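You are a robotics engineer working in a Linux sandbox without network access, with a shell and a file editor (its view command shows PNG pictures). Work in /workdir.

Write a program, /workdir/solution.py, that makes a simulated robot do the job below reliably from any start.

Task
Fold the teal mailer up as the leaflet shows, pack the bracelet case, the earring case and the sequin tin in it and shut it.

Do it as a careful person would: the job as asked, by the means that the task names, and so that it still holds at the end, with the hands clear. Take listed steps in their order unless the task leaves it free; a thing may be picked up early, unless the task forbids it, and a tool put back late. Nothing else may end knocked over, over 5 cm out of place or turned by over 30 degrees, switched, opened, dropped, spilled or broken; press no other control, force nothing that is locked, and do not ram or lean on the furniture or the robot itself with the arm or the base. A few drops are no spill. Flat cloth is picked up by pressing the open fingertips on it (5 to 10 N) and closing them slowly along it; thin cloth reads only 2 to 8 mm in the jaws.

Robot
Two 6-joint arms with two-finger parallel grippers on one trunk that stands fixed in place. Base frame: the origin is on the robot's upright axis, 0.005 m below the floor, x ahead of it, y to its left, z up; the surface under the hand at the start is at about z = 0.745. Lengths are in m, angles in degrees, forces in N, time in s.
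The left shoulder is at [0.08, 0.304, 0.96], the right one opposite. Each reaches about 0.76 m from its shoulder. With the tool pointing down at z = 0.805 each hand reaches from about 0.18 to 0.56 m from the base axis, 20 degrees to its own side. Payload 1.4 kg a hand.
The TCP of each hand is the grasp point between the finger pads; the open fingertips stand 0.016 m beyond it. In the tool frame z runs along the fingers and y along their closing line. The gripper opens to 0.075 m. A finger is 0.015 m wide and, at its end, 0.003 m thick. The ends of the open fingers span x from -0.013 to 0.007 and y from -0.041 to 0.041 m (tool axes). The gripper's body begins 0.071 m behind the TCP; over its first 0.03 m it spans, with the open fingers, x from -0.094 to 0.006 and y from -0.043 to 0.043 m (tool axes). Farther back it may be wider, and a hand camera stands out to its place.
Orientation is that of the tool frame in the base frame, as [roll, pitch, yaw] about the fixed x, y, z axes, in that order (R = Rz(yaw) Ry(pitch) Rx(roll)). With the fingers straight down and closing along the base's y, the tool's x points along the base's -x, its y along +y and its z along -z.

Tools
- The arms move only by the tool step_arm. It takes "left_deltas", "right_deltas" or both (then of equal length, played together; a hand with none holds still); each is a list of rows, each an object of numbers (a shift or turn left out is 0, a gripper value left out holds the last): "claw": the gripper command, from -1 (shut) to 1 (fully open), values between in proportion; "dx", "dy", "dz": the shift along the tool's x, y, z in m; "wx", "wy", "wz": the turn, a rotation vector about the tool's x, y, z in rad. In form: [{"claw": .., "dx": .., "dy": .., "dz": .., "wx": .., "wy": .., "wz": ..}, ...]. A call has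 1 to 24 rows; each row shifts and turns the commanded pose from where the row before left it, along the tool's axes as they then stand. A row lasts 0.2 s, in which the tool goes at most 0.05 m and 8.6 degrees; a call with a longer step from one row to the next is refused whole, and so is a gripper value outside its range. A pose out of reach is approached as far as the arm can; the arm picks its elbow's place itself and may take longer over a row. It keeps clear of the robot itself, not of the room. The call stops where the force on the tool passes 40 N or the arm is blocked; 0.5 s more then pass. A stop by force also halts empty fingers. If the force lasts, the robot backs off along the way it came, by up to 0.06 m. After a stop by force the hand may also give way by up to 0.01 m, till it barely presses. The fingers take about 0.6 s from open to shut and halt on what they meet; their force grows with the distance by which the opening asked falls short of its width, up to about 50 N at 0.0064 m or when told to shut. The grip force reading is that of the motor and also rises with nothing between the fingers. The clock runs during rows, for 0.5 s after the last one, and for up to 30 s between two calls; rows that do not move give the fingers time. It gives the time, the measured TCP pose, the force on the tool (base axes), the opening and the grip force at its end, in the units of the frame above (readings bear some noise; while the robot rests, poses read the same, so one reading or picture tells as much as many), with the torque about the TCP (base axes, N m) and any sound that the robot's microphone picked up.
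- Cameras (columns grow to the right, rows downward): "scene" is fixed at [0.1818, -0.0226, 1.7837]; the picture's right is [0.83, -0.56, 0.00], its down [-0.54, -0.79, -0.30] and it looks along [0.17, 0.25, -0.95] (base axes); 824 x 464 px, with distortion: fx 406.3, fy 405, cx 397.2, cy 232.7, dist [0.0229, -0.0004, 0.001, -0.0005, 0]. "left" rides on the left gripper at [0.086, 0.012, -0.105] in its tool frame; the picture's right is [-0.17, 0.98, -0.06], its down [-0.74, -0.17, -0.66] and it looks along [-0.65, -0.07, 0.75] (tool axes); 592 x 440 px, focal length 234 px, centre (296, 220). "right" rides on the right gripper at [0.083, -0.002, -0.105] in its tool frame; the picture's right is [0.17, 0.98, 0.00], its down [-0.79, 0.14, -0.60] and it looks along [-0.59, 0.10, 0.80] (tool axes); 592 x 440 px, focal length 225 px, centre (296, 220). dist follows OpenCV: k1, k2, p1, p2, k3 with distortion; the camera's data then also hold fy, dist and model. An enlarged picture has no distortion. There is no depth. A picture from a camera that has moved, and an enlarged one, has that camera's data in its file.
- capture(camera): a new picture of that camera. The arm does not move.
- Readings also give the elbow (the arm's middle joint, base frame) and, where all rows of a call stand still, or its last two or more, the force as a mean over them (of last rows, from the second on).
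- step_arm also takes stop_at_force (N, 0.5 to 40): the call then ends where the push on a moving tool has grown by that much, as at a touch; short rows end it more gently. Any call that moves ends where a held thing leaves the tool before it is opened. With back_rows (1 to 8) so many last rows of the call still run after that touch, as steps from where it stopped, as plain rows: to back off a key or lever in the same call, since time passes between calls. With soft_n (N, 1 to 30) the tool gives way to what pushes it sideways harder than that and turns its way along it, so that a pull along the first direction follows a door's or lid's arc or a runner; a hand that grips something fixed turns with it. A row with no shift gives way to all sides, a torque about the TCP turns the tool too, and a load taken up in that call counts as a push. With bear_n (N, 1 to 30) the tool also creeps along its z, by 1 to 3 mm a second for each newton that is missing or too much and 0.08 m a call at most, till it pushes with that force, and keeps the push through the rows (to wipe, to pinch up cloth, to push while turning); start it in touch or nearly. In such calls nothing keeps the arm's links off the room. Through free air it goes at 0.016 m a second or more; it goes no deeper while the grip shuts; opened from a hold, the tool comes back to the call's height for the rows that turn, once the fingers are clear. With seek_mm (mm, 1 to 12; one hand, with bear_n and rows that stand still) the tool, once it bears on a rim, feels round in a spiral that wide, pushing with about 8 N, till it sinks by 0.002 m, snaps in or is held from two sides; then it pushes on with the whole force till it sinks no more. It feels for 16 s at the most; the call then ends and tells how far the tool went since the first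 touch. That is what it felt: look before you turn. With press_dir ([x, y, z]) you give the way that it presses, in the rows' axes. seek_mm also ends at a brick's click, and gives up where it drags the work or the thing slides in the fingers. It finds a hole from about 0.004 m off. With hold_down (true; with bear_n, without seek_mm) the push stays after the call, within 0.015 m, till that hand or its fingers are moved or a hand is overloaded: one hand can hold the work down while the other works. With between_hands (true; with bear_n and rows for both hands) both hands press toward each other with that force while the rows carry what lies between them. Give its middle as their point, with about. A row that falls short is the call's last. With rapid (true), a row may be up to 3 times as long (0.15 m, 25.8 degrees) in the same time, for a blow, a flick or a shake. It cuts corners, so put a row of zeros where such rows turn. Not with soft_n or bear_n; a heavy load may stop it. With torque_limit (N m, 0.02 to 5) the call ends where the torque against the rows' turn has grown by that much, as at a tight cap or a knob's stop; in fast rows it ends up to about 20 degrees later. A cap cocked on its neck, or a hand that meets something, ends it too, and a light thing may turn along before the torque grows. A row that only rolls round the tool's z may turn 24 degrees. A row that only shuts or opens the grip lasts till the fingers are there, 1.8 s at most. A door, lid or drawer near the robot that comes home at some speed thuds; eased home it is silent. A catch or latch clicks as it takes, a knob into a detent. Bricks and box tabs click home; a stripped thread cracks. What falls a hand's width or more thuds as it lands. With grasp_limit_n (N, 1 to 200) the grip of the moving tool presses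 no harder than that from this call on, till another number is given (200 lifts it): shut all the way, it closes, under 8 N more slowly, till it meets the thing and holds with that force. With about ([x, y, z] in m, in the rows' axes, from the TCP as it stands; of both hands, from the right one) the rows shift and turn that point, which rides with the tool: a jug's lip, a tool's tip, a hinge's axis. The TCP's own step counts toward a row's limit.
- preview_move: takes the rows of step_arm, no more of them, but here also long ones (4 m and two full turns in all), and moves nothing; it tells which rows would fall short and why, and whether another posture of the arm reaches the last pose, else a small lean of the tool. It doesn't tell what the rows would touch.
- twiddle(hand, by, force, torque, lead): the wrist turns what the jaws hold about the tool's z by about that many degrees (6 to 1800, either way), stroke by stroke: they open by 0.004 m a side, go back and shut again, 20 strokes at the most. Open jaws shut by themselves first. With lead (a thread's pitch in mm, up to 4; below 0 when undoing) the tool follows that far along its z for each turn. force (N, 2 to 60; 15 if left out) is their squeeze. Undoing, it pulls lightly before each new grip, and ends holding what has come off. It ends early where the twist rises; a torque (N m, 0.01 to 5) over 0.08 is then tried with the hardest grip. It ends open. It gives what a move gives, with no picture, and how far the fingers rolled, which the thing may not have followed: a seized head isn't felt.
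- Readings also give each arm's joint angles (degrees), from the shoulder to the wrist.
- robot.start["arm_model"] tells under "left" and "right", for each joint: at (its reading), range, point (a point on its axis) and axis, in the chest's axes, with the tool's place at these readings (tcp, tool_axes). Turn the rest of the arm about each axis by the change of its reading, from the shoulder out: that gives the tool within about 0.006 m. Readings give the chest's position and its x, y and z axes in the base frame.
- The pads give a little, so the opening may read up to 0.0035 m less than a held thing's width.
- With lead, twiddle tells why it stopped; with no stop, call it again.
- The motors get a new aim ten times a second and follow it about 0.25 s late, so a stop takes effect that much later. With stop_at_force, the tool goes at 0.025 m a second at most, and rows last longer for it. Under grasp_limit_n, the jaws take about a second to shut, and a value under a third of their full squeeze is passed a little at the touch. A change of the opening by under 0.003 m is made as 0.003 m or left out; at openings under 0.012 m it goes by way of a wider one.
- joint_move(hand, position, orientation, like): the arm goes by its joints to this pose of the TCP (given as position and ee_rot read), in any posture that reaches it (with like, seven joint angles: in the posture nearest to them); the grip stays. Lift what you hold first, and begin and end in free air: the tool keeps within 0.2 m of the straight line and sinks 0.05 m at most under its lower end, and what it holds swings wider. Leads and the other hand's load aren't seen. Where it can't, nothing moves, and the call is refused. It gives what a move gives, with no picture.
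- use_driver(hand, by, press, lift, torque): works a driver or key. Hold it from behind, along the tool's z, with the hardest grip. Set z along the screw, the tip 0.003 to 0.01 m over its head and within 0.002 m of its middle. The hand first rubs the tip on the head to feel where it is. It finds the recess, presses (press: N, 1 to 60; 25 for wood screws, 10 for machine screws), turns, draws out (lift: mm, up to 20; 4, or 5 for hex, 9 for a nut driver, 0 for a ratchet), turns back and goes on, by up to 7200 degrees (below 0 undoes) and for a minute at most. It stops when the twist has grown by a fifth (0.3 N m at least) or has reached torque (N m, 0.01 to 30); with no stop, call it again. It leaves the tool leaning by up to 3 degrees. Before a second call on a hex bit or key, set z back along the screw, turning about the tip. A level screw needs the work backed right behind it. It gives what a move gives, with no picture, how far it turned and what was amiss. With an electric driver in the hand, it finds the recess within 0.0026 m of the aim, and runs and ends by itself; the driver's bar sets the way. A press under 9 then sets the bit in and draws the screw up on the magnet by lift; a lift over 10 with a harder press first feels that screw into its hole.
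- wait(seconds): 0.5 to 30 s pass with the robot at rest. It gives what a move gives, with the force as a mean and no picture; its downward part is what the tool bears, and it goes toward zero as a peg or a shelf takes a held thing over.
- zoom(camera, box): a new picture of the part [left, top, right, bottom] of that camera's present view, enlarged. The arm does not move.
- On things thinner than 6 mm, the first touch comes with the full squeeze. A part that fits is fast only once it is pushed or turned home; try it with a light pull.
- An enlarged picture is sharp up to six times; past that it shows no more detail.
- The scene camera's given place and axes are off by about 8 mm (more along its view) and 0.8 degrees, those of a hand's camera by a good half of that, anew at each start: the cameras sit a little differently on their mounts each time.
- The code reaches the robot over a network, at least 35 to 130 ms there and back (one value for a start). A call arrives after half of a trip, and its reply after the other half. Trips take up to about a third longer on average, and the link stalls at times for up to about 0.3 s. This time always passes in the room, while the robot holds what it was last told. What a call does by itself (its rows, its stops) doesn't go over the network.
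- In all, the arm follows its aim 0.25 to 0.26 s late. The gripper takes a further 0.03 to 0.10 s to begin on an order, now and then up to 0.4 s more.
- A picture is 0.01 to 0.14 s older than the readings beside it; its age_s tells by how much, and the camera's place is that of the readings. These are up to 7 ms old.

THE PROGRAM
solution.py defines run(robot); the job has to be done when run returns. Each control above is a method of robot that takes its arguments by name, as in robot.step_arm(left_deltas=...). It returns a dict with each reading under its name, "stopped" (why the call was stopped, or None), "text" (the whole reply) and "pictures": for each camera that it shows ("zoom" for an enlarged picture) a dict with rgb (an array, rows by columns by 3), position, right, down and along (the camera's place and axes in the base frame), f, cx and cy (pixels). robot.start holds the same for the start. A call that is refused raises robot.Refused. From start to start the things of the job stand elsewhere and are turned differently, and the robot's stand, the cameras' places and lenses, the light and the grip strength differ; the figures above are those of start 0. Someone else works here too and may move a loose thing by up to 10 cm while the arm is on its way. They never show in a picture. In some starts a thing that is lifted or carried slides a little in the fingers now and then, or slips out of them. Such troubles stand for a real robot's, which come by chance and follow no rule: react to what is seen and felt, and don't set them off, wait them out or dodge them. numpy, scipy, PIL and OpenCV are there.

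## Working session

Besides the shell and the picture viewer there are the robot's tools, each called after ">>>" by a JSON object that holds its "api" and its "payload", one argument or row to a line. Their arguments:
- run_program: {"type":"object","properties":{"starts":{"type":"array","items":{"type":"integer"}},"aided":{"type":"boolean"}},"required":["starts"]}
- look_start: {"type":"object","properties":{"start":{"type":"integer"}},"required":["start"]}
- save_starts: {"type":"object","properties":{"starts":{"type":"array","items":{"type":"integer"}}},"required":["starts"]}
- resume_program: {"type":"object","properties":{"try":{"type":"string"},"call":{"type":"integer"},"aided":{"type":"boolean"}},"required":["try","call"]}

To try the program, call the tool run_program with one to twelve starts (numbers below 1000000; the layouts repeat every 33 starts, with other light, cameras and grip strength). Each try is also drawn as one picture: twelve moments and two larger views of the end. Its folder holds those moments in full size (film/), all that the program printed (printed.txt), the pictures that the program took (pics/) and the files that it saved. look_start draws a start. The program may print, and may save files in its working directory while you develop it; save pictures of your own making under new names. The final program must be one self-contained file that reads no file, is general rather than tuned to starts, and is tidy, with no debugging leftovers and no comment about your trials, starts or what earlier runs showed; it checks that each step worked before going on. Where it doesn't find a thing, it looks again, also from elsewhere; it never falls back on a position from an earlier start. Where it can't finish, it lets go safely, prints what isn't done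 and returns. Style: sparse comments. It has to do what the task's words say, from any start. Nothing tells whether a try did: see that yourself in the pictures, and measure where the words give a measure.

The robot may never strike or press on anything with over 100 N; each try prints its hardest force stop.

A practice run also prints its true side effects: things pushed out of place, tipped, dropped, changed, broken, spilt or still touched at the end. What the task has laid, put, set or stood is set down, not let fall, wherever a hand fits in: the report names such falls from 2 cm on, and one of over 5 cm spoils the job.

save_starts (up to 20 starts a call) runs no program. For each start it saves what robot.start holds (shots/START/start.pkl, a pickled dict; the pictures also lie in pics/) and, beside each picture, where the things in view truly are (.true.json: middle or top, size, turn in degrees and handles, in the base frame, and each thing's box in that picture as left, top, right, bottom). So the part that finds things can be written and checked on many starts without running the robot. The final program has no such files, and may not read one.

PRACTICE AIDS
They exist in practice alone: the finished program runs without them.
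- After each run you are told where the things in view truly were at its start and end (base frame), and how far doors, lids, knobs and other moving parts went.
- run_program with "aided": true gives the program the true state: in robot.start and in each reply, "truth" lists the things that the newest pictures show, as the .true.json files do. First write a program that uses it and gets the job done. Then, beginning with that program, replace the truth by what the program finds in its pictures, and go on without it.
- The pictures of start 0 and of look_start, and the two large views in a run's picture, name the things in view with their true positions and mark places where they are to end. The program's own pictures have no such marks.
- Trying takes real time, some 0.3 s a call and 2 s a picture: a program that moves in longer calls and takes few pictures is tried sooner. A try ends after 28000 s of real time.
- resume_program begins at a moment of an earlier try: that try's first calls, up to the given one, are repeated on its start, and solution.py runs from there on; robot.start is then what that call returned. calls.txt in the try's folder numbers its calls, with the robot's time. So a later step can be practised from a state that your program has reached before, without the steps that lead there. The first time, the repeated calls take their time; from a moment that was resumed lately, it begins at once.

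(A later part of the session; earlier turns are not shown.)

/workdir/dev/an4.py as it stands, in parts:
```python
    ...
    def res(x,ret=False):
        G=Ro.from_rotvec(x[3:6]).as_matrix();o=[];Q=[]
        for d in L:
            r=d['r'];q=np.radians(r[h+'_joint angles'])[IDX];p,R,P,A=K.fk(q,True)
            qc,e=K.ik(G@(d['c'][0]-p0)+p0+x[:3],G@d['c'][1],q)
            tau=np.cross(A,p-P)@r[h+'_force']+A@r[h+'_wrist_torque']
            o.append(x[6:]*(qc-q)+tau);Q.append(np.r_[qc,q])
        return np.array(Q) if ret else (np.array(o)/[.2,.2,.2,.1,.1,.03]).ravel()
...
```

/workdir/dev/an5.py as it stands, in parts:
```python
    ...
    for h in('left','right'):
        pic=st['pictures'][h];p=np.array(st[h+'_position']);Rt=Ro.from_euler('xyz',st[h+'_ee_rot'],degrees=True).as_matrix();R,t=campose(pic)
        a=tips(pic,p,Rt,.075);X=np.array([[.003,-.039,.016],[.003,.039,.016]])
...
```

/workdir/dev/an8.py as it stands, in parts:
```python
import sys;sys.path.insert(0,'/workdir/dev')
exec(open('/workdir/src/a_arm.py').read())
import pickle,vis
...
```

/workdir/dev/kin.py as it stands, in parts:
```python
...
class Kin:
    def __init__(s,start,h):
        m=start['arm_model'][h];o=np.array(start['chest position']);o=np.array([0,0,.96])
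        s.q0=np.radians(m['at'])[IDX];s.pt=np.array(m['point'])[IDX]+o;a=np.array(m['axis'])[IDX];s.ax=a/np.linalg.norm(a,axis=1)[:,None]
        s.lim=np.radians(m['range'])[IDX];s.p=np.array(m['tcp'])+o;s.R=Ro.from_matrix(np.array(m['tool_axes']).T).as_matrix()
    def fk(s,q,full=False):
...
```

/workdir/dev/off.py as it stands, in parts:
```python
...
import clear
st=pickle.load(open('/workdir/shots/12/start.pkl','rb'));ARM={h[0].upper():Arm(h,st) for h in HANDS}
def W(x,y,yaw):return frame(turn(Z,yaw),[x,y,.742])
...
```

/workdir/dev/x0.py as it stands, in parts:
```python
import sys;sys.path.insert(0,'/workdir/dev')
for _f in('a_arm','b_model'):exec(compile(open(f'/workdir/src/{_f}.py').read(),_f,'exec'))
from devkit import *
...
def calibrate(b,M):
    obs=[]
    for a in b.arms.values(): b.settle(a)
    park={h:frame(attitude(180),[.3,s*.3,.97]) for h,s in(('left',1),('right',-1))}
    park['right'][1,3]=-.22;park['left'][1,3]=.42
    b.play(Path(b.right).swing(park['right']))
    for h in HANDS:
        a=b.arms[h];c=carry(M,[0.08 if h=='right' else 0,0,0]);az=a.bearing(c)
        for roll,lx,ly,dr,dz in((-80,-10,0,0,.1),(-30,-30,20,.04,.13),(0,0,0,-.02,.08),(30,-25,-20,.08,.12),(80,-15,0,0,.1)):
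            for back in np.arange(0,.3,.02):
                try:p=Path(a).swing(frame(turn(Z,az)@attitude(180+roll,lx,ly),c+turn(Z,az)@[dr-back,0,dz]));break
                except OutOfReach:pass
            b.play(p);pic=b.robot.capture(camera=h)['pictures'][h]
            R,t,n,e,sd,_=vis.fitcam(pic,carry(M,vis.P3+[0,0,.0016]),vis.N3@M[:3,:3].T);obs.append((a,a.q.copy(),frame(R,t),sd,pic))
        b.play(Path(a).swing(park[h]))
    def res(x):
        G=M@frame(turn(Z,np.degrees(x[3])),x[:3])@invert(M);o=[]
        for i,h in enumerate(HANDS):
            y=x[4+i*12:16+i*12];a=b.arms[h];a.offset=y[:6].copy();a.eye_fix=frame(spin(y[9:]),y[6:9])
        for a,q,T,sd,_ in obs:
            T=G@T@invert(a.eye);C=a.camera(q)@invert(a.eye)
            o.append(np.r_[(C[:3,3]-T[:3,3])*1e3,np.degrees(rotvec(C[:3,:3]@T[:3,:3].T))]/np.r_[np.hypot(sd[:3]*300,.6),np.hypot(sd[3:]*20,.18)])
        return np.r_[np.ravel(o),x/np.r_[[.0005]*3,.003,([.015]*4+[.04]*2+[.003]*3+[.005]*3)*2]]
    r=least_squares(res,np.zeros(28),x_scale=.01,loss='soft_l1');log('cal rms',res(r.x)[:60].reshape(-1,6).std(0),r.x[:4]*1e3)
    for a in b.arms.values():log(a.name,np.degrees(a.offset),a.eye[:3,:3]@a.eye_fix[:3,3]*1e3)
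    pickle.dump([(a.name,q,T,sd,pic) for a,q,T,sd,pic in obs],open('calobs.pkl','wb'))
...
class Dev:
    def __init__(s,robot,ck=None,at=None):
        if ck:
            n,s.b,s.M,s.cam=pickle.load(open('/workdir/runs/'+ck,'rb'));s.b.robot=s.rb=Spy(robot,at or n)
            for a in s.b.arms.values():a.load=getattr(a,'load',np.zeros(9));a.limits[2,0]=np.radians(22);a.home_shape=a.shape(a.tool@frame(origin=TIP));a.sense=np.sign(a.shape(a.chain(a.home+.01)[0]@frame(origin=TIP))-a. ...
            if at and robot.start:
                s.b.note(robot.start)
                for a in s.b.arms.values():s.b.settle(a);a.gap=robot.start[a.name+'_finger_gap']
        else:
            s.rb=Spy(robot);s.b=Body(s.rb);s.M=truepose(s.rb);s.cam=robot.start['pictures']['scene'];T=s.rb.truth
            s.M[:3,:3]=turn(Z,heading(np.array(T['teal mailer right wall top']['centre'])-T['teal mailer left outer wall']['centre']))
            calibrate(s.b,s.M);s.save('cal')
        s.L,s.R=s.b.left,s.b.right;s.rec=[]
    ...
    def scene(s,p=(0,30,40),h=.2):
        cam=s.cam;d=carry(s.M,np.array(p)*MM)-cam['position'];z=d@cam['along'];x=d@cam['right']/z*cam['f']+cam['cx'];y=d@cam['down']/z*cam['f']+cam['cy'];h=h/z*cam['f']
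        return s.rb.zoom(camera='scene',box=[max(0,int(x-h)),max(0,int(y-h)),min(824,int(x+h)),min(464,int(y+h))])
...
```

View /workdir/dev/a.png

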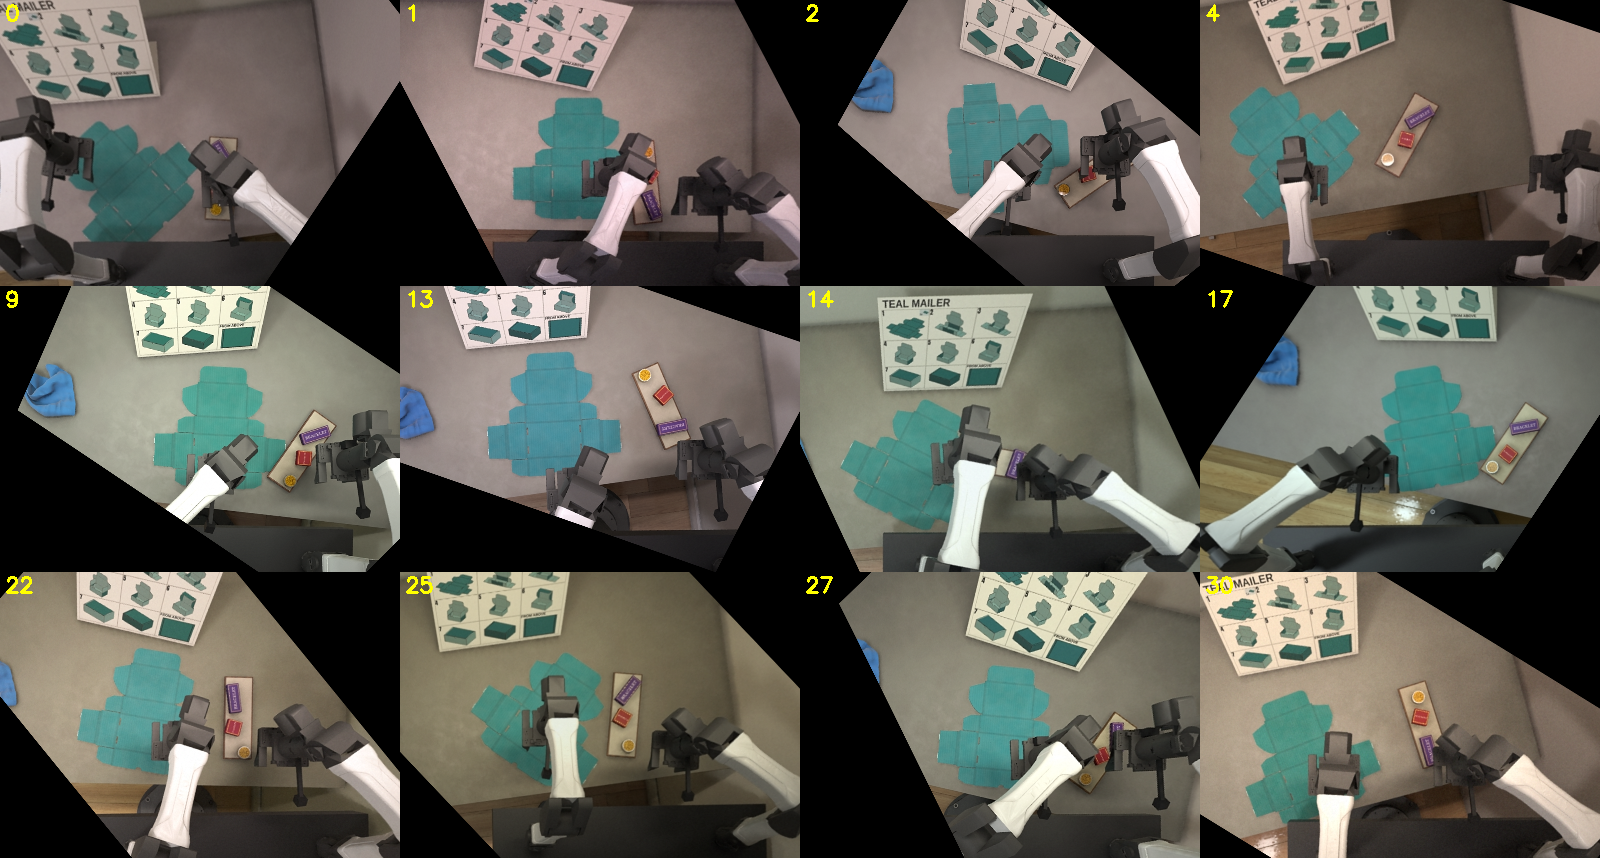

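```bash
cd /workdir && mkdir -p old && cp -r src old/src && cp -r dev old/dev && sed -i "s#/workdir/src/#/workdir/old/src/#" dev/x0.py && cat > src/a_arm.py <<'EOF'
"""Fold a roll-end mailer, pack three things in it and shut it. Lengths are in mm, angles in degrees."""
from contextlib import suppress
from functools import partial
from itertools import product

import cv2
import numpy as np
from scipy.optimize import least_squares
from scipy.spatial import cKDTree
from scipy.spatial.transform import Rotation

METRE = 1000.0
X, Y, Z = np.eye(3)
SIGN = {"left": -1, "right": 1}


class Trouble(Exception):
    """A step did not work."""


class OutOfReach(Trouble):
    """A planned pose has no free posture."""


# ---------------------------------------------------------------- geometry

def sin(degrees):
    return np.sin(np.radians(degrees))


def cos(degrees):
    return np.cos(np.radians(degrees))


def length(vectors):
    return np.linalg.norm(vectors, axis=-1)


def unit(vectors):
    vectors = np.asarray(vectors, float)
    return vectors / np.maximum(length(vectors)[..., None], 1e-12)


def heading(vector):
    return np.degrees(np.arctan2(vector[1], vector[0]))


def wrap(degrees):
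    return (degrees + 180) % 360 - 180


def spin(vector):
    return cv2.Rodrigues(np.asarray(vector, float))[0]


def turn(axis, degrees):
    """Rotation matrices about one axis, for one angle or an array of them."""
    x, y, z = axis
    cross = np.array([[0, -z, y], [z, 0, -x], [-y, x, 0]])
    degrees = np.asarray(degrees, float)[..., None, None]
    return np.eye(3) + sin(degrees) * cross + (1 - cos(degrees)) * (cross @ cross)


def rotvec(matrix):
    return Rotation.from_matrix(matrix).as_rotvec()


def frame(rotation=np.eye(3), origin=(0, 0, 0)):
    pose = np.zeros(np.broadcast_shapes(np.shape(rotation)[:-2], np.shape(origin)[:-1]) + (4, 4))
    pose[..., :3, :3], pose[..., :3, 3], pose[..., 3, 3] = rotation, origin, 1
    return pose


def invert(pose):
    return frame(pose[:3, :3].T, -pose[:3, :3].T @ pose[:3, 3])


def carry(pose, points):
    points = np.asarray(points, float)
    if points.ndim == 1:
        return pose[..., :3, :3] @ points + pose[..., :3, 3]
    return points @ np.swapaxes(pose[..., :3, :3], -1, -2) + pose[..., None, :3, 3]


def about(point, rotation):
    return frame(rotation, point - rotation @ point)


def moved(pose, x=0.0, y=0.0, z=0.0):
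    return frame(origin=(x, y, z)) @ pose


def backed(pose, distance):
    return pose @ frame(origin=-distance * Z)


def blend(a, b, share):
    step = rotvec(a[:3, :3].T @ b[:3, :3]) * share
    return frame(a[:3, :3] @ spin(step), a[:3, 3] + (b[:3, 3] - a[:3, 3]) * share)


def apart(a, b):
    """Distance and angle between two poses."""
    angle = length(rotvec(a[:3, :3].T @ b[:3, :3]))
    return np.array([length(a[:3, 3] - b[:3, 3]), np.degrees(angle)])


def attitude(camera_side, lean_x=0.0, lean_y=0.0):
    """Fingers down, camera toward that heading, wrist leaning toward x and y."""
    return spin(np.radians([-lean_y, lean_x, 0.0])) @ turn(Z, camera_side) @ turn(X, 180)


def straddle(point, rotation, gap, toward):
    """The pose with one fingertip at the point and the other one on the given side of it."""
    jaws = rotation[:, 1]
    return frame(rotation, point + jaws * np.sign(jaws @ toward) * gap / 2)


def camera_pose(picture):
    axes = np.c_[picture["right"], picture["down"], picture["along"]]
    return frame(spin(rotvec(axes)), METRE * np.array(picture["position"]))


# --------------------------------------------------------------------- arm

JOINTS = [0, 1, 3, 4, 5, 6]
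TIP = frame(origin=(-1, 0, 16))
OPEN, NARROW = 75.0, 3.0
WRIST, WRIST_LINK = np.array([-43.0, 0, -182]), 74.0
PLAY = np.array([0.28, 0.7, 0.65, 0.5, 0.48, 0.4])
STIFFNESS = np.radians([80, 80, 85, 14, 11, 11]) * METRE
LEAD = np.array([6, 6, 6, 14, 14, 8])
# Balls as x, y, z and radius: those that the robot keeps off its body, then the hand's real shape.
GUARD = np.array([[-4, 36, -20, 40], [-4, -36, -20, 40], [-7, 48, -72, 44], [-7, -48, -72, 44],
                  [-80, 49, -79, 43], [-80, -49, -79, 43], [-52, 0, -135, 61], [-44, 0, -217, 55],
                  [89, 5, -137, 38]])
FINGER = np.array([[0, 2, -4, 5], [-3, 3, -15, 8], [-8, 5, -28, 12], [-4, 9, -45, 12], [-28, 8, -45, 12],
                   [-6, 14, -68, 17], [-35, 14, -65, 16], [-58, 14, -66, 16], [-82, 14, -73, 16]])
PALM = np.array([[-15, 28, -92, 21], [-15, -28, -92, 21], [-75, 28, -92, 21], [-75, -28, -92, 21],
                 [-44, 0, -122, 38], [-44, 0, -178, 55], [98, 5, -131, 27], [25, 0, -135, 14], [55, 0, -135, 14]])
RADII = np.r_[FINGER[:, 3], FINGER[:, 3], PALM[:, 3], 42, 55, [42] * 4, [45] * 3]


class Arm:
    """Kinematics of one arm, as read from its motors and as it truly stands."""

    def __init__(self, name, start):
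        model = start["arm_model"][name]
        chest = np.array(start["chest position"])
        self.name, self.sign = name, SIGN[name]
        self.home = np.array(model["at"])[JOINTS]
        self.limits = np.array(model["range"], float)[JOINTS] + [3, -3]
        self.limits[2, 0] = 22
        self.points = METRE * (np.array(model["point"])[JOINTS] + chest)
        self.axes = unit(np.array(model["axis"])[JOINTS])
        self.tool = frame(spin(rotvec(np.array(model["tool_axes"]).T)), METRE * (model["tcp"] + chest))
        self.home_shape = self.shape(self.tool @ TIP)
        self.sense = np.sign(self.shape(self.chain(self.home + 0.5)[0] @ TIP) - self.home_shape)
        self.offset = np.zeros(6)
        self.sag = np.array([0, -1.43, 0, -1.15, 0, 0]) / METRE
        read = Rotation.from_euler("xyz", start[name + "_ee_rot"], degrees=True).as_matrix()
        read = frame(read, METRE * np.array(start[name + "_position"]))
        self.eye = invert(read @ TIP) @ camera_pose(start["pictures"][name])
        self.q, self.goal = self.home.copy(), self.home.copy()
        self.slack, self.load = np.zeros(6), np.zeros(9)
        self.command, self.gap = self.tool.copy(), OPEN

    def chain(self, q):
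        """The TCP's pose and each joint's point and axis."""
        pose, points, axes = frame(origin=np.zeros(q.shape[:-1] + (3,))), [], []
        for i, (point, axis) in enumerate(zip(self.points, self.axes)):
            points.append(carry(pose, point))
            axes.append(pose[..., :3, :3] @ axis)
            pose = pose @ about(point, turn(axis, q[..., i] - self.home[i]))
        return pose @ self.tool, np.stack(points, -2), np.stack(axes, -2)

    def tip(self, q=None):
        """The true pose of the point between the fingertips."""
        q = self.q if q is None else q
        _, points, axes = self.chain(q)
        lever = points[..., 5:, :] - points
        droop = self.sag * (axes[..., 0] * lever[..., 1] - axes[..., 1] * lever[..., 0])
        return self.chain(q + self.offset + droop)[0] @ TIP

    def balls(self, q, gap):
        """The middles of the balls that stand for the whole arm."""
        pose, points, axes = self.chain(q + self.offset)
        finger = FINGER[:, :3] + gap / 2 * Y
        hand = carry(pose @ TIP, np.vstack([finger, finger * [1, -1, 1], PALM[:, :3]]))
        shoulder, elbow, wrist = (points[..., i:i + 1, :] for i in (1, 2, 3))
        outward = axes[..., 4:5, :] * np.sign(self.axes[4] @ (self.points[4] - self.points[0]))
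        motor = carry(pose @ TIP, [WRIST]) + 55 * outward
        share = np.arange(5)[:, None] / 4
        return np.concatenate([hand, motor, wrist + share * (elbow - wrist),
                               elbow + share[1:4] * (shoulder - elbow)], -2)

    def bearing(self, point):
        return heading(point - self.points[0])

    def shape(self, poses):
        """The six angles that the arm's links make for these fingertip poses."""
        upper, fore = length(np.diff(self.points[1:4], axis=0))
        reach = carry(poses, WRIST) - self.points[0]
        base = np.arctan2(reach[..., 1], reach[..., 0])
        out = np.stack([np.cos(base), np.sin(base), 0 * base], -1)
        aside = np.cross(Z, out)
        x, y, z = np.moveaxis(poses[..., :3, :3], -1, 0)
        pitch = np.arctan2((z * out).sum(-1), -z[..., 2])
        shoulder = self.points[1] - self.points[0]
        ahead = (reach * out).sum(-1) - length(shoulder[:2]) - WRIST_LINK * np.sin(pitch)
        above = reach[..., 2] - shoulder[2] + WRIST_LINK * np.cos(pitch)
        elbow = np.arccos(np.clip((ahead ** 2 + above ** 2 - upper ** 2 - fore ** 2) / (2 * upper * fore), -1, 1))
        rise = np.arctan2(above, ahead) + np.arctan2(fore * np.sin(elbow), upper + fore * np.cos(elbow))
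        x, y, z = ((axis * aside).sum(-1) for axis in (x, y, z))
        angles = [base, rise, elbow, rise - elbow - pitch, np.arcsin(z.clip(-1, 1)), np.arctan2(x, y)]
        return np.degrees(np.stack(angles, -1))

    def inverse(self, poses):
        return self.home + self.sense * (self.shape(poses) - self.home_shape) - self.offset

    def solve(self, pose):
        """Joint readings at which the fingertips truly have this pose, or nearly so at a joint's end."""
        q = wanted = self.inverse(pose)
        if self.ease(pose) < -8:
            raise OutOfReach(f"the {self.name} hand cannot reach {pose[:3, 3].round().tolist()}")
        for _ in range(2):
            q = q + wanted - self.inverse(self.tip(q))
        return np.clip(q, *self.limits.T)

    def ease(self, poses):
        """How far poses stay from the joints' ends (degrees) and from the robot's body (mm)."""
        q = self.inverse(poses)
        joints = np.minimum(q - self.limits[:, 0], self.limits[:, 1] - q).min(-1)
        x, y, z = np.moveaxis(carry(poses, GUARD[:, :3]), -1, 0)
        beam = length(np.maximum(np.stack([x - 140, np.abs(z - 823) - 25, np.abs(y) - 420], -1), 0))
        mount = np.hypot(np.maximum(np.hypot(x - 60, np.abs(y) - 300) - 40, 0), np.maximum(z - 970, 0))
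        room = np.minimum(np.minimum(beam, mount), np.hypot(x, y)) - GUARD[:, 3]
        return np.minimum(joints, room.min(-1) - 8)

    def order(self, q, load):
        """The pose to command so that the soft joints settle at q.

        The load is the force to exert, followed by a learnt lead for each joint.
        """
        self.slack = np.clip(self.slack + (q - self.goal) / 0.12, -1, 1)
        self.goal, self.load = q, load
        now, points, axes = self.chain(q)
        torque = np.cross(axes, (now @ TIP)[:3, 3] - points) @ load[:3]
        aim = q + PLAY * self.slack + torque / STIFFNESS + load[3:]
        margin = np.array([2.5, 2.5, 6, 2.5, 2.5, 2.5])
        return self.chain(np.clip(aim, self.limits[:, 0] - margin, self.limits[:, 1] + margin))[0]

    def row(self, pose, gap):
        step = invert(self.command) @ pose
        self.command, self.gap = pose, gap
        values = np.r_[step[:3, 3] / METRE, rotvec(step[:3, :3]), np.clip(2 * gap / OPEN - 1, -1, 1)]
        return dict(zip(("dx", "dy", "dz", "wx", "wy", "wz", "claw"), values.tolist()))


class Path:
    """Planned rows of one arm, each as joint readings, load and opening. Its aims are given in some axes."""

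    def __init__(self, arm, axes=np.eye(4)):
        self.arm, self.axes, self.rows = arm, axes, []
        self.q, self.load, self.gap = arm.goal, arm.load, arm.gap

    @property
    def pose(self):
        return invert(self.axes) @ self.arm.tip(self.q)

    def add(self, postures, force=None, gap=None, relax=False):
        load = np.zeros(9) if relax else self.load.copy()
        if force is not None:
            load[:3] = self.axes[:3, :3] @ force
        gap = self.gap if gap is None else gap
        for i, q in enumerate(postures, 1):
            self.rows.append((q, self.load + (load - self.load) * i / len(postures), gap))
        self.q, self.load, self.gap = postures[-1], load, gap
        return self

    def line(self, pose, step=20, rows=1, **options):
        begin = self.pose
        count = max(rows, int(np.ceil(max(apart(begin, pose) / [step, 7.5]))))
        poses = [self.axes @ blend(begin, pose, i / count) for i in range(1, count + 1)]
        return self.add([self.arm.solve(pose) for pose in poses], **options)

    def shift(self, x=0.0, y=0.0, z=0.0, **options):
        return self.line(moved(self.pose, x, y, z), **options)

    def back(self, distance, **options):
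        return self.line(backed(self.pose, distance), **options)

    def stay(self, rows=1, **options):
        return self.add([self.q] * rows, **options)

    def unload(self, rows=3):
        """Stop pushing, where the hand has really got to."""
        return self.add(list(np.linspace(self.q, self.arm.q, rows + 1)[1:]), relax=True)

    def swing(self, end, gap=None):
        """Go by the joints, through free air."""
        marks = self.arm.tip(np.linspace(self.q, end, 7))
        spans = np.array([apart(a, b) for a, b in zip(marks, marks[1:])]) / [32, 6.8]
        count = max(1, int(np.ceil(6 * spans.max())))
        return self.add(list(np.linspace(self.q, end, count + 1)[1:]), gap=gap, relax=True)


class Body:
    """Both arms, and the calls that move them."""

    def __init__(self, robot):
        self.robot = robot
        self.arms = {name: Arm(name, robot.start) for name in SIGN}
        self.left, self.right = self.arms["left"], self.arms["right"]
        self.reply = robot.start
        self.clicked = False

    def other(self, arm):
        return self.left if arm is self.right else self.right

    def opening(self, arm):
        return METRE * self.reply[arm.name + "_finger_gap"]

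    def note(self, reply):
        self.reply = reply
        self.clicked |= "click" in reply["text"]
        for name, arm in self.arms.items():
            arm.q = np.array(reply[name + "_joint angles"])[JOINTS]

    def settle(self, arm):
        """Make the commanded pose known again: it becomes the present one."""
        pose = arm.chain(arm.q)[0]
        angles = Rotation.from_matrix(pose[:3, :3]).as_euler("xyz", degrees=True)
        with suppress(self.robot.Refused):
            self.note(self.robot.joint_move(hand=arm.name, position=(pose[:3, 3] / METRE).tolist(),
                                            orientation=angles.tolist()))
        arm.command, arm.goal = pose, arm.q.copy()
        arm.slack, arm.load = np.zeros(6), np.zeros(9)

    def play(self, path, **options):
        arm, rows = path.arm, []
        for q, load, gap in path.rows:
            begin, end = arm.command, arm.order(q, load)
            parts = int(max(apart(begin, end) / [49, 8.5])) + 1
            rows += [arm.row(blend(begin, end, k / parts), gap) for k in range(1, parts + 1)]
        for first in range(0, len(rows), 24):
            try:
                self.note(self.robot.step_arm(**{arm.name + "_deltas": rows[first:first + 24]}, **options))
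                fault = self.reply["stopped"] or "out of reach" in self.reply["text"] and "an arm fell short"
            except self.robot.Refused as refusal:
                fault = str(refusal)
            if fault:
                for each in self.arms.values():
                    self.settle(each)
                raise Trouble(fault)

    def steer(self, path, within=3.0, tries=2, gain=0.8, **options):
        """Play the path, then lead each joint by what it lags behind. Gives the distance still missing."""
        arm = path.arm
        for _ in range(tries):
            self.play(path, **options)
            arm.load = np.r_[arm.load[:3], np.clip(arm.load[3:] + gain * (arm.goal - arm.q), -LEAD, LEAD)]
            miss = apart(arm.tip(), arm.tip(arm.goal))[0]
            if miss < within:
                break
            path = Path(arm).stay()
        return miss
EOF
python3 - <<'EOF'
exec(open('/workdir/src/a_arm.py').read())
import pickle,time,json,glob
st=pickle.load(open('/workdir/shots/12/start.pkl','rb'));a=Arm('right',st)
P=frame(attitude(200,10,5),[400,-100,800]);t=time.time();q=a.solve(P);print(time.time()-t,apart(a.tip(q),P),a.ease(P))
print(a.balls(np.array([q,q]),40).shape,len(RADII));print(a.balls(q,40)[-10:].round());print(a.eye.round(2))
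print({k:(v if k!='rgb' else v.shape) for k,v in st['pictures']['scene'].items()})
print(open(sorted(glob.glob('/workdir/runs/078*/pics/*zoom.json'))[0]).read().replace('\n','').replace(' ',''))
print({k:(v if k!='rgb' else v.shape) for k,v in st['pictures']['left'].items()})
EOF
```

```text
0.0012364387512207031 [3.05039440e-05 7.34476144e-06] 11.743395524409735
(2, 36, 3) 36
[[ 373. -107.  947.]
 [ 518.  -44.  965.]
 [ 483.  -63. 1048.]
 [ 429.  -93. 1063.]
 [ 376. -123. 1078.]
 [ 322. -153. 1092.]
 [ 269. -183. 1107.]
 [ 221. -210. 1070.]
 [ 173. -236. 1034.]
 [ 125. -263.  997.]]
[[ 4.0000e-02 -7.8000e-01 -6.3000e-01  8.6220e+01]
 [ 1.0000e+00  2.0000e-02  4.0000e-02 -1.2700e+01]
 [-2.0000e-02 -6.3000e-01  7.8000e-01 -1.1876e+02]
 [ 0.0000e+00  0.0000e+00  0.0000e+00  1.0000e+00]]
{'position': array([0.1918, 0.4208, 2.0752]), 'right': array([-0.8817, -0.4717,  0.    ]), 'down': array([-0.4412,  0.8246, -0.354 ]), 'along': array([ 0.167 , -0.3121, -0.9352]), 'f': 639.4, 'cx': 394.5, 'cy': 225.0, 'fy': 639.7, 'dist': array([ 0.0088, -0.0121, -0.0005, -0.0006,  0.    ]), 'model': 'radial', 'age_s': 0.064, 'rgb': (464, 824, 3)}
{"position":[0.1918,0.4208,2.0752],"right":[-0.8817,-0.4717,0.0],"down":[-0.4412,0.8246,-0.354],"along":[0.167,-0.3121,-0.9352],"f":1493.4,"cx":547.2,"cy":133.0,"age_s":0.066}
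{'position': array([0.2316, 0.1187, 1.0608]), 'right': array([0.1488, 0.9867, 0.0652]), 'down': array([ 0.7941, -0.1585,  0.5867]), 'along': array([ 0.5892, -0.0355, -0.8072]), 'f': 219.2, 'cx': 296.0, 'cy': 220.0, 'age_s': 0.048, 'rgb': (440, 592, 3)}
```

```bash
cd /workdir && ls && ls src dev old/src && wc -l src/* dev/*.py old/src/* && cat src/a_arm.py
```

```text
dev
old
pics
runs
shots
solution.py
src
start0
dev:
__pycache__
a.png
an2.py
an3.py
an4.py
an5.py
an6.py
an7.py
an8.py
b.png
cal.pkl
clear.py
d.sh
devkit.py
dry.py
e1.py
e2.py
e3.py
e4.py
f1.py
f2.py
f3.py
f4.py
geo.py
kin.py
last.sh
lay.pkl
lib0.py
lib1.py
m0.png
m1.png
m2.png
mont.py
off.py
rect.png
rect.py
s_move.py
summ.py
top.py
tr.sh
vis.py
x0.py
x1.py

old/src:
a_arm.py
b_model.py

src:
a_arm.py
b_model.py
   367 src/a_arm.py
    48 src/b_model.py
    18 dev/an2.py
    21 dev/an3.py
    36 dev/an4.py
    21 dev/an5.py
    14 dev/an6.py
     8 dev/an7.py
    15 dev/an8.py
    53 dev/clear.py
    33 dev/devkit.py
    22 dev/dry.py
    34 dev/e1.py
    33 dev/e2.py
    17 dev/e3.py
    19 dev/e4.py
    11 dev/f1.py
    18 dev/f2.py
    11 dev/f3.py
    13 dev/f4.py
    18 dev/geo.py
    25 dev/kin.py
    33 dev/lib0.py
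    25 dev/lib1.py
    13 dev/mont.py
    17 dev/off.py
    14 dev/rect.py
     8 dev/s_move.py
    17 dev/summ.py
    19 dev/top.py
    45 dev/vis.py
    87 dev/x0.py
   356 dev/x1.py
   323 old/src/a_arm.py
    48 old/src/b_model.py
  1860 total
"""Fold a roll-end mailer, pack three things in it and shut it. Lengths are in mm, angles in degrees."""
from contextlib import suppress
from functools import partial
from itertools import product

import cv2
import numpy as np
from scipy.optimize import least_squares
from scipy.spatial import cKDTree
from scipy.spatial.transform import Rotation

METRE = 1000.0
X, Y, Z = np.eye(3)
SIGN = {"left": -1, "right": 1}


class Trouble(Exception):
    """A step did not work."""


class OutOfReach(Trouble):
    """A planned pose has no free posture."""


# ---------------------------------------------------------------- geometry

def sin(degrees):
    return np.sin(np.radians(degrees))


def cos(degrees):
    return np.cos(np.radians(degrees))


def length(vectors):
    return np.linalg.norm(vectors, axis=-1)


def unit(vectors):
    vectors = np.asarray(vectors, float)
    return vectors / np.maximum(length(vectors)[..., None], 1e-12)


def heading(vector):
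    return np.degrees(np.arctan2(vector[1], vector[0]))


def wrap(degrees):
    return (degrees + 180) % 360 - 180


def spin(vector):
    return cv2.Rodrigues(np.asarray(vector, float))[0]


def turn(axis, degrees):
    """Rotation matrices about one axis, for one angle or an array of them."""
    x, y, z = axis
    cross = np.array([[0, -z, y], [z, 0, -x], [-y, x, 0]])
    degrees = np.asarray(degrees, float)[..., None, None]
    return np.eye(3) + sin(degrees) * cross + (1 - cos(degrees)) * (cross @ cross)


def rotvec(matrix):
    return Rotation.from_matrix(matrix).as_rotvec()


def frame(rotation=np.eye(3), origin=(0, 0, 0)):
    pose = np.zeros(np.broadcast_shapes(np.shape(rotation)[:-2], np.shape(origin)[:-1]) + (4, 4))
    pose[..., :3, :3], pose[..., :3, 3], pose[..., 3, 3] = rotation, origin, 1
    return pose


def invert(pose):
    return frame(pose[:3, :3].T, -pose[:3, :3].T @ pose[:3, 3])


def carry(pose, points):
    points = np.asarray(points, float)
    if points.ndim == 1:
        return pose[..., :3, :3] @ points + pose[..., :3, 3]
    return points @ np.swapaxes(pose[..., :3, :3], -1, -2) + pose[..., None, :3, 3]


def about(point, rotation):
    return frame(rotation, point - rotation @ point)


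def moved(pose, x=0.0, y=0.0, z=0.0):
    return frame(origin=(x, y, z)) @ pose


def backed(pose, distance):
    return pose @ frame(origin=-distance * Z)


def blend(a, b, share):
    step = rotvec(a[:3, :3].T @ b[:3, :3]) * share
    return frame(a[:3, :3] @ spin(step), a[:3, 3] + (b[:3, 3] - a[:3, 3]) * share)


def apart(a, b):
    """Distance and angle between two poses."""
    angle = length(rotvec(a[:3, :3].T @ b[:3, :3]))
    return np.array([length(a[:3, 3] - b[:3, 3]), np.degrees(angle)])


def attitude(camera_side, lean_x=0.0, lean_y=0.0):
    """Fingers down, camera toward that heading, wrist leaning toward x and y."""
    return spin(np.radians([-lean_y, lean_x, 0.0])) @ turn(Z, camera_side) @ turn(X, 180)


def straddle(point, rotation, gap, toward):
    """The pose with one fingertip at the point and the other one on the given side of it."""
    jaws = rotation[:, 1]
    return frame(rotation, point + jaws * np.sign(jaws @ toward) * gap / 2)


def camera_pose(picture):
    axes = np.c_[picture["right"], picture["down"], picture["along"]]
    return frame(spin(rotvec(axes)), METRE * np.array(picture["position"]))


# --------------------------------------------------------------------- arm

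JOINTS = [0, 1, 3, 4, 5, 6]
TIP = frame(origin=(-1, 0, 16))
OPEN, NARROW = 75.0, 3.0
WRIST, WRIST_LINK = np.array([-43.0, 0, -182]), 74.0
PLAY = np.array([0.28, 0.7, 0.65, 0.5, 0.48, 0.4])
STIFFNESS = np.radians([80, 80, 85, 14, 11, 11]) * METRE
LEAD = np.array([6, 6, 6, 14, 14, 8])
# Balls as x, y, z and radius: those that the robot keeps off its body, then the hand's real shape.
GUARD = np.array([[-4, 36, -20, 40], [-4, -36, -20, 40], [-7, 48, -72, 44], [-7, -48, -72, 44],
                  [-80, 49, -79, 43], [-80, -49, -79, 43], [-52, 0, -135, 61], [-44, 0, -217, 55],
                  [89, 5, -137, 38]])
FINGER = np.array([[0, 2, -4, 5], [-3, 3, -15, 8], [-8, 5, -28, 12], [-4, 9, -45, 12], [-28, 8, -45, 12],
                   [-6, 14, -68, 17], [-35, 14, -65, 16], [-58, 14, -66, 16], [-82, 14, -73, 16]])
PALM = np.array([[-15, 28, -92, 21], [-15, -28, -92, 21], [-75, 28, -92, 21], [-75, -28, -92, 21],
                 [-44, 0, -122, 38], [-44, 0, -178, 55], [98, 5, -131, 27], [25, 0, -135, 14], [55, 0, -135, 14]])
RADII = np.r_[FINGER[:, 3], FINGER[:, 3], PALM[:, 3], 42, 55, [42] * 4, [45] * 3]


class Arm:
    """Kinematics of one arm, as read from its motors and as it truly stands."""

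    def __init__(self, name, start):
        model = start["arm_model"][name]
        chest = np.array(start["chest position"])
        self.name, self.sign = name, SIGN[name]
        self.home = np.array(model["at"])[JOINTS]
        self.limits = np.array(model["range"], float)[JOINTS] + [3, -3]
        self.limits[2, 0] = 22
        self.points = METRE * (np.array(model["point"])[JOINTS] + chest)
        self.axes = unit(np.array(model["axis"])[JOINTS])
        self.tool = frame(spin(rotvec(np.array(model["tool_axes"]).T)), METRE * (model["tcp"] + chest))
        self.home_shape = self.shape(self.tool @ TIP)
        self.sense = np.sign(self.shape(self.chain(self.home + 0.5)[0] @ TIP) - self.home_shape)
        self.offset = np.zeros(6)
        self.sag = np.array([0, -1.43, 0, -1.15, 0, 0]) / METRE
        read = Rotation.from_euler("xyz", start[name + "_ee_rot"], degrees=True).as_matrix()
        read = frame(read, METRE * np.array(start[name + "_position"]))
        self.eye = invert(read @ TIP) @ camera_pose(start["pictures"][name])
        self.q, self.goal = self.home.copy(), self.home.copy()
        self.slack, self.load = np.zeros(6), np.zeros(9)
        self.command, self.gap = self.tool.copy(), OPEN

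    def chain(self, q):
        """The TCP's pose and each joint's point and axis."""
        pose, points, axes = frame(origin=np.zeros(q.shape[:-1] + (3,))), [], []
        for i, (point, axis) in enumerate(zip(self.points, self.axes)):
            points.append(carry(pose, point))
            axes.append(pose[..., :3, :3] @ axis)
            pose = pose @ about(point, turn(axis, q[..., i] - self.home[i]))
        return pose @ self.tool, np.stack(points, -2), np.stack(axes, -2)

    def tip(self, q=None):
        """The true pose of the point between the fingertips."""
        q = self.q if q is None else q
        _, points, axes = self.chain(q)
        lever = points[..., 5:, :] - points
        droop = self.sag * (axes[..., 0] * lever[..., 1] - axes[..., 1] * lever[..., 0])
        return self.chain(q + self.offset + droop)[0] @ TIP

    def balls(self, q, gap):
        """The middles of the balls that stand for the whole arm."""
        pose, points, axes = self.chain(q + self.offset)
        finger = FINGER[:, :3] + gap / 2 * Y
        hand = carry(pose @ TIP, np.vstack([finger, finger * [1, -1, 1], PALM[:, :3]]))
        shoulder, elbow, wrist = (points[..., i:i + 1, :] for i in (1, 2, 3))
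        outward = axes[..., 4:5, :] * np.sign(self.axes[4] @ (self.points[4] - self.points[0]))
        motor = carry(pose @ TIP, [WRIST]) + 55 * outward
        share = np.arange(5)[:, None] / 4
        return np.concatenate([hand, motor, wrist + share * (elbow - wrist),
                               elbow + share[1:4] * (shoulder - elbow)], -2)

    def bearing(self, point):
        return heading(point - self.points[0])

    def shape(self, poses):
        """The six angles that the arm's links make for these fingertip poses."""
        upper, fore = length(np.diff(self.points[1:4], axis=0))
        reach = carry(poses, WRIST) - self.points[0]
        base = np.arctan2(reach[..., 1], reach[..., 0])
        out = np.stack([np.cos(base), np.sin(base), 0 * base], -1)
        aside = np.cross(Z, out)
        x, y, z = np.moveaxis(poses[..., :3, :3], -1, 0)
        pitch = np.arctan2((z * out).sum(-1), -z[..., 2])
        shoulder = self.points[1] - self.points[0]
        ahead = (reach * out).sum(-1) - length(shoulder[:2]) - WRIST_LINK * np.sin(pitch)
        above = reach[..., 2] - shoulder[2] + WRIST_LINK * np.cos(pitch)
        elbow = np.arccos(np.clip((ahead ** 2 + above ** 2 - upper ** 2 - fore ** 2) / (2 * upper * fore), -1, 1))
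        rise = np.arctan2(above, ahead) + np.arctan2(fore * np.sin(elbow), upper + fore * np.cos(elbow))
        x, y, z = ((axis * aside).sum(-1) for axis in (x, y, z))
        angles = [base, rise, elbow, rise - elbow - pitch, np.arcsin(z.clip(-1, 1)), np.arctan2(x, y)]
        return np.degrees(np.stack(angles, -1))

    def inverse(self, poses):
        return self.home + self.sense * (self.shape(poses) - self.home_shape) - self.offset

    def solve(self, pose):
        """Joint readings at which the fingertips truly have this pose, or nearly so at a joint's end."""
        q = wanted = self.inverse(pose)
        if self.ease(pose) < -8:
            raise OutOfReach(f"the {self.name} hand cannot reach {pose[:3, 3].round().tolist()}")
        for _ in range(2):
            q = q + wanted - self.inverse(self.tip(q))
        return np.clip(q, *self.limits.T)

    def ease(self, poses):
        """How far poses stay from the joints' ends (degrees) and from the robot's body (mm)."""
        q = self.inverse(poses)
        joints = np.minimum(q - self.limits[:, 0], self.limits[:, 1] - q).min(-1)
        x, y, z = np.moveaxis(carry(poses, GUARD[:, :3]), -1, 0)
        beam = length(np.maximum(np.stack([x - 140, np.abs(z - 823) - 25, np.abs(y) - 420], -1), 0))
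        mount = np.hypot(np.maximum(np.hypot(x - 60, np.abs(y) - 300) - 40, 0), np.maximum(z - 970, 0))
        room = np.minimum(np.minimum(beam, mount), np.hypot(x, y)) - GUARD[:, 3]
        return np.minimum(joints, room.min(-1) - 8)

    def order(self, q, load):
        """The pose to command so that the soft joints settle at q.

        The load is the force to exert, followed by a learnt lead for each joint.
        """
        self.slack = np.clip(self.slack + (q - self.goal) / 0.12, -1, 1)
        self.goal, self.load = q, load
        now, points, axes = self.chain(q)
        torque = np.cross(axes, (now @ TIP)[:3, 3] - points) @ load[:3]
        aim = q + PLAY * self.slack + torque / STIFFNESS + load[3:]
        margin = np.array([2.5, 2.5, 6, 2.5, 2.5, 2.5])
        return self.chain(np.clip(aim, self.limits[:, 0] - margin, self.limits[:, 1] + margin))[0]

    def row(self, pose, gap):
        step = invert(self.command) @ pose
        self.command, self.gap = pose, gap
        values = np.r_[step[:3, 3] / METRE, rotvec(step[:3, :3]), np.clip(2 * gap / OPEN - 1, -1, 1)]
        return dict(zip(("dx", "dy", "dz", "wx", "wy", "wz", "claw"), values.tolist()))


class Path:
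    """Planned rows of one arm, each as joint readings, load and opening. Its aims are given in some axes."""

    def __init__(self, arm, axes=np.eye(4)):
        self.arm, self.axes, self.rows = arm, axes, []
        self.q, self.load, self.gap = arm.goal, arm.load, arm.gap

    @property
    def pose(self):
        return invert(self.axes) @ self.arm.tip(self.q)

    def add(self, postures, force=None, gap=None, relax=False):
        load = np.zeros(9) if relax else self.load.copy()
        if force is not None:
            load[:3] = self.axes[:3, :3] @ force
        gap = self.gap if gap is None else gap
        for i, q in enumerate(postures, 1):
            self.rows.append((q, self.load + (load - self.load) * i / len(postures), gap))
        self.q, self.load, self.gap = postures[-1], load, gap
        return self

    def line(self, pose, step=20, rows=1, **options):
        begin = self.pose
        count = max(rows, int(np.ceil(max(apart(begin, pose) / [step, 7.5]))))
        poses = [self.axes @ blend(begin, pose, i / count) for i in range(1, count + 1)]
        return self.add([self.arm.solve(pose) for pose in poses], **options)

    def shift(self, x=0.0, y=0.0, z=0.0, **options):
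        return self.line(moved(self.pose, x, y, z), **options)

    def back(self, distance, **options):
        return self.line(backed(self.pose, distance), **options)

    def stay(self, rows=1, **options):
        return self.add([self.q] * rows, **options)

    def unload(self, rows=3):
        """Stop pushing, where the hand has really got to."""
        return self.add(list(np.linspace(self.q, self.arm.q, rows + 1)[1:]), relax=True)

    def swing(self, end, gap=None):
        """Go by the joints, through free air."""
        marks = self.arm.tip(np.linspace(self.q, end, 7))
        spans = np.array([apart(a, b) for a, b in zip(marks, marks[1:])]) / [32, 6.8]
        count = max(1, int(np.ceil(6 * spans.max())))
        return self.add(list(np.linspace(self.q, end, count + 1)[1:]), gap=gap, relax=True)


class Body:
    """Both arms, and the calls that move them."""

    def __init__(self, robot):
        self.robot = robot
        self.arms = {name: Arm(name, robot.start) for name in SIGN}
        self.left, self.right = self.arms["left"], self.arms["right"]
        self.reply = robot.start
        self.clicked = False

    def other(self, arm):
        return self.left if arm is self.right else self.right

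    def opening(self, arm):
        return METRE * self.reply[arm.name + "_finger_gap"]

    def note(self, reply):
        self.reply = reply
        self.clicked |= "click" in reply["text"]
        for name, arm in self.arms.items():
            arm.q = np.array(reply[name + "_joint angles"])[JOINTS]

    def settle(self, arm):
        """Make the commanded pose known again: it becomes the present one."""
        pose = arm.chain(arm.q)[0]
        angles = Rotation.from_matrix(pose[:3, :3]).as_euler("xyz", degrees=True)
        with suppress(self.robot.Refused):
            self.note(self.robot.joint_move(hand=arm.name, position=(pose[:3, 3] / METRE).tolist(),
                                            orientation=angles.tolist()))
        arm.command, arm.goal = pose, arm.q.copy()
        arm.slack, arm.load = np.zeros(6), np.zeros(9)

    def play(self, path, **options):
        arm, rows = path.arm, []
        for q, load, gap in path.rows:
            begin, end = arm.command, arm.order(q, load)
            parts = int(max(apart(begin, end) / [49, 8.5])) + 1
            rows += [arm.row(blend(begin, end, k / parts), gap) for k in range(1, parts + 1)]
        for first in range(0, len(rows), 24):
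            try:
                self.note(self.robot.step_arm(**{arm.name + "_deltas": rows[first:first + 24]}, **options))
                fault = self.reply["stopped"] or "out of reach" in self.reply["text"] and "an arm fell short"
            except self.robot.Refused as refusal:
                fault = str(refusal)
            if fault:
                for each in self.arms.values():
                    self.settle(each)
                raise Trouble(fault)

    def steer(self, path, within=3.0, tries=2, gain=0.8, **options):
        """Play the path, then lead each joint by what it lags behind. Gives the distance still missing."""
        arm = path.arm
        for _ in range(tries):
            self.play(path, **options)
            arm.load = np.r_[arm.load[:3], np.clip(arm.load[3:] + gain * (arm.goal - arm.q), -LEAD, LEAD)]
            miss = apart(arm.tip(), arm.tip(arm.goal))[0]
            if miss < within:
                break
            path = Path(arm).stay()
        return miss
```

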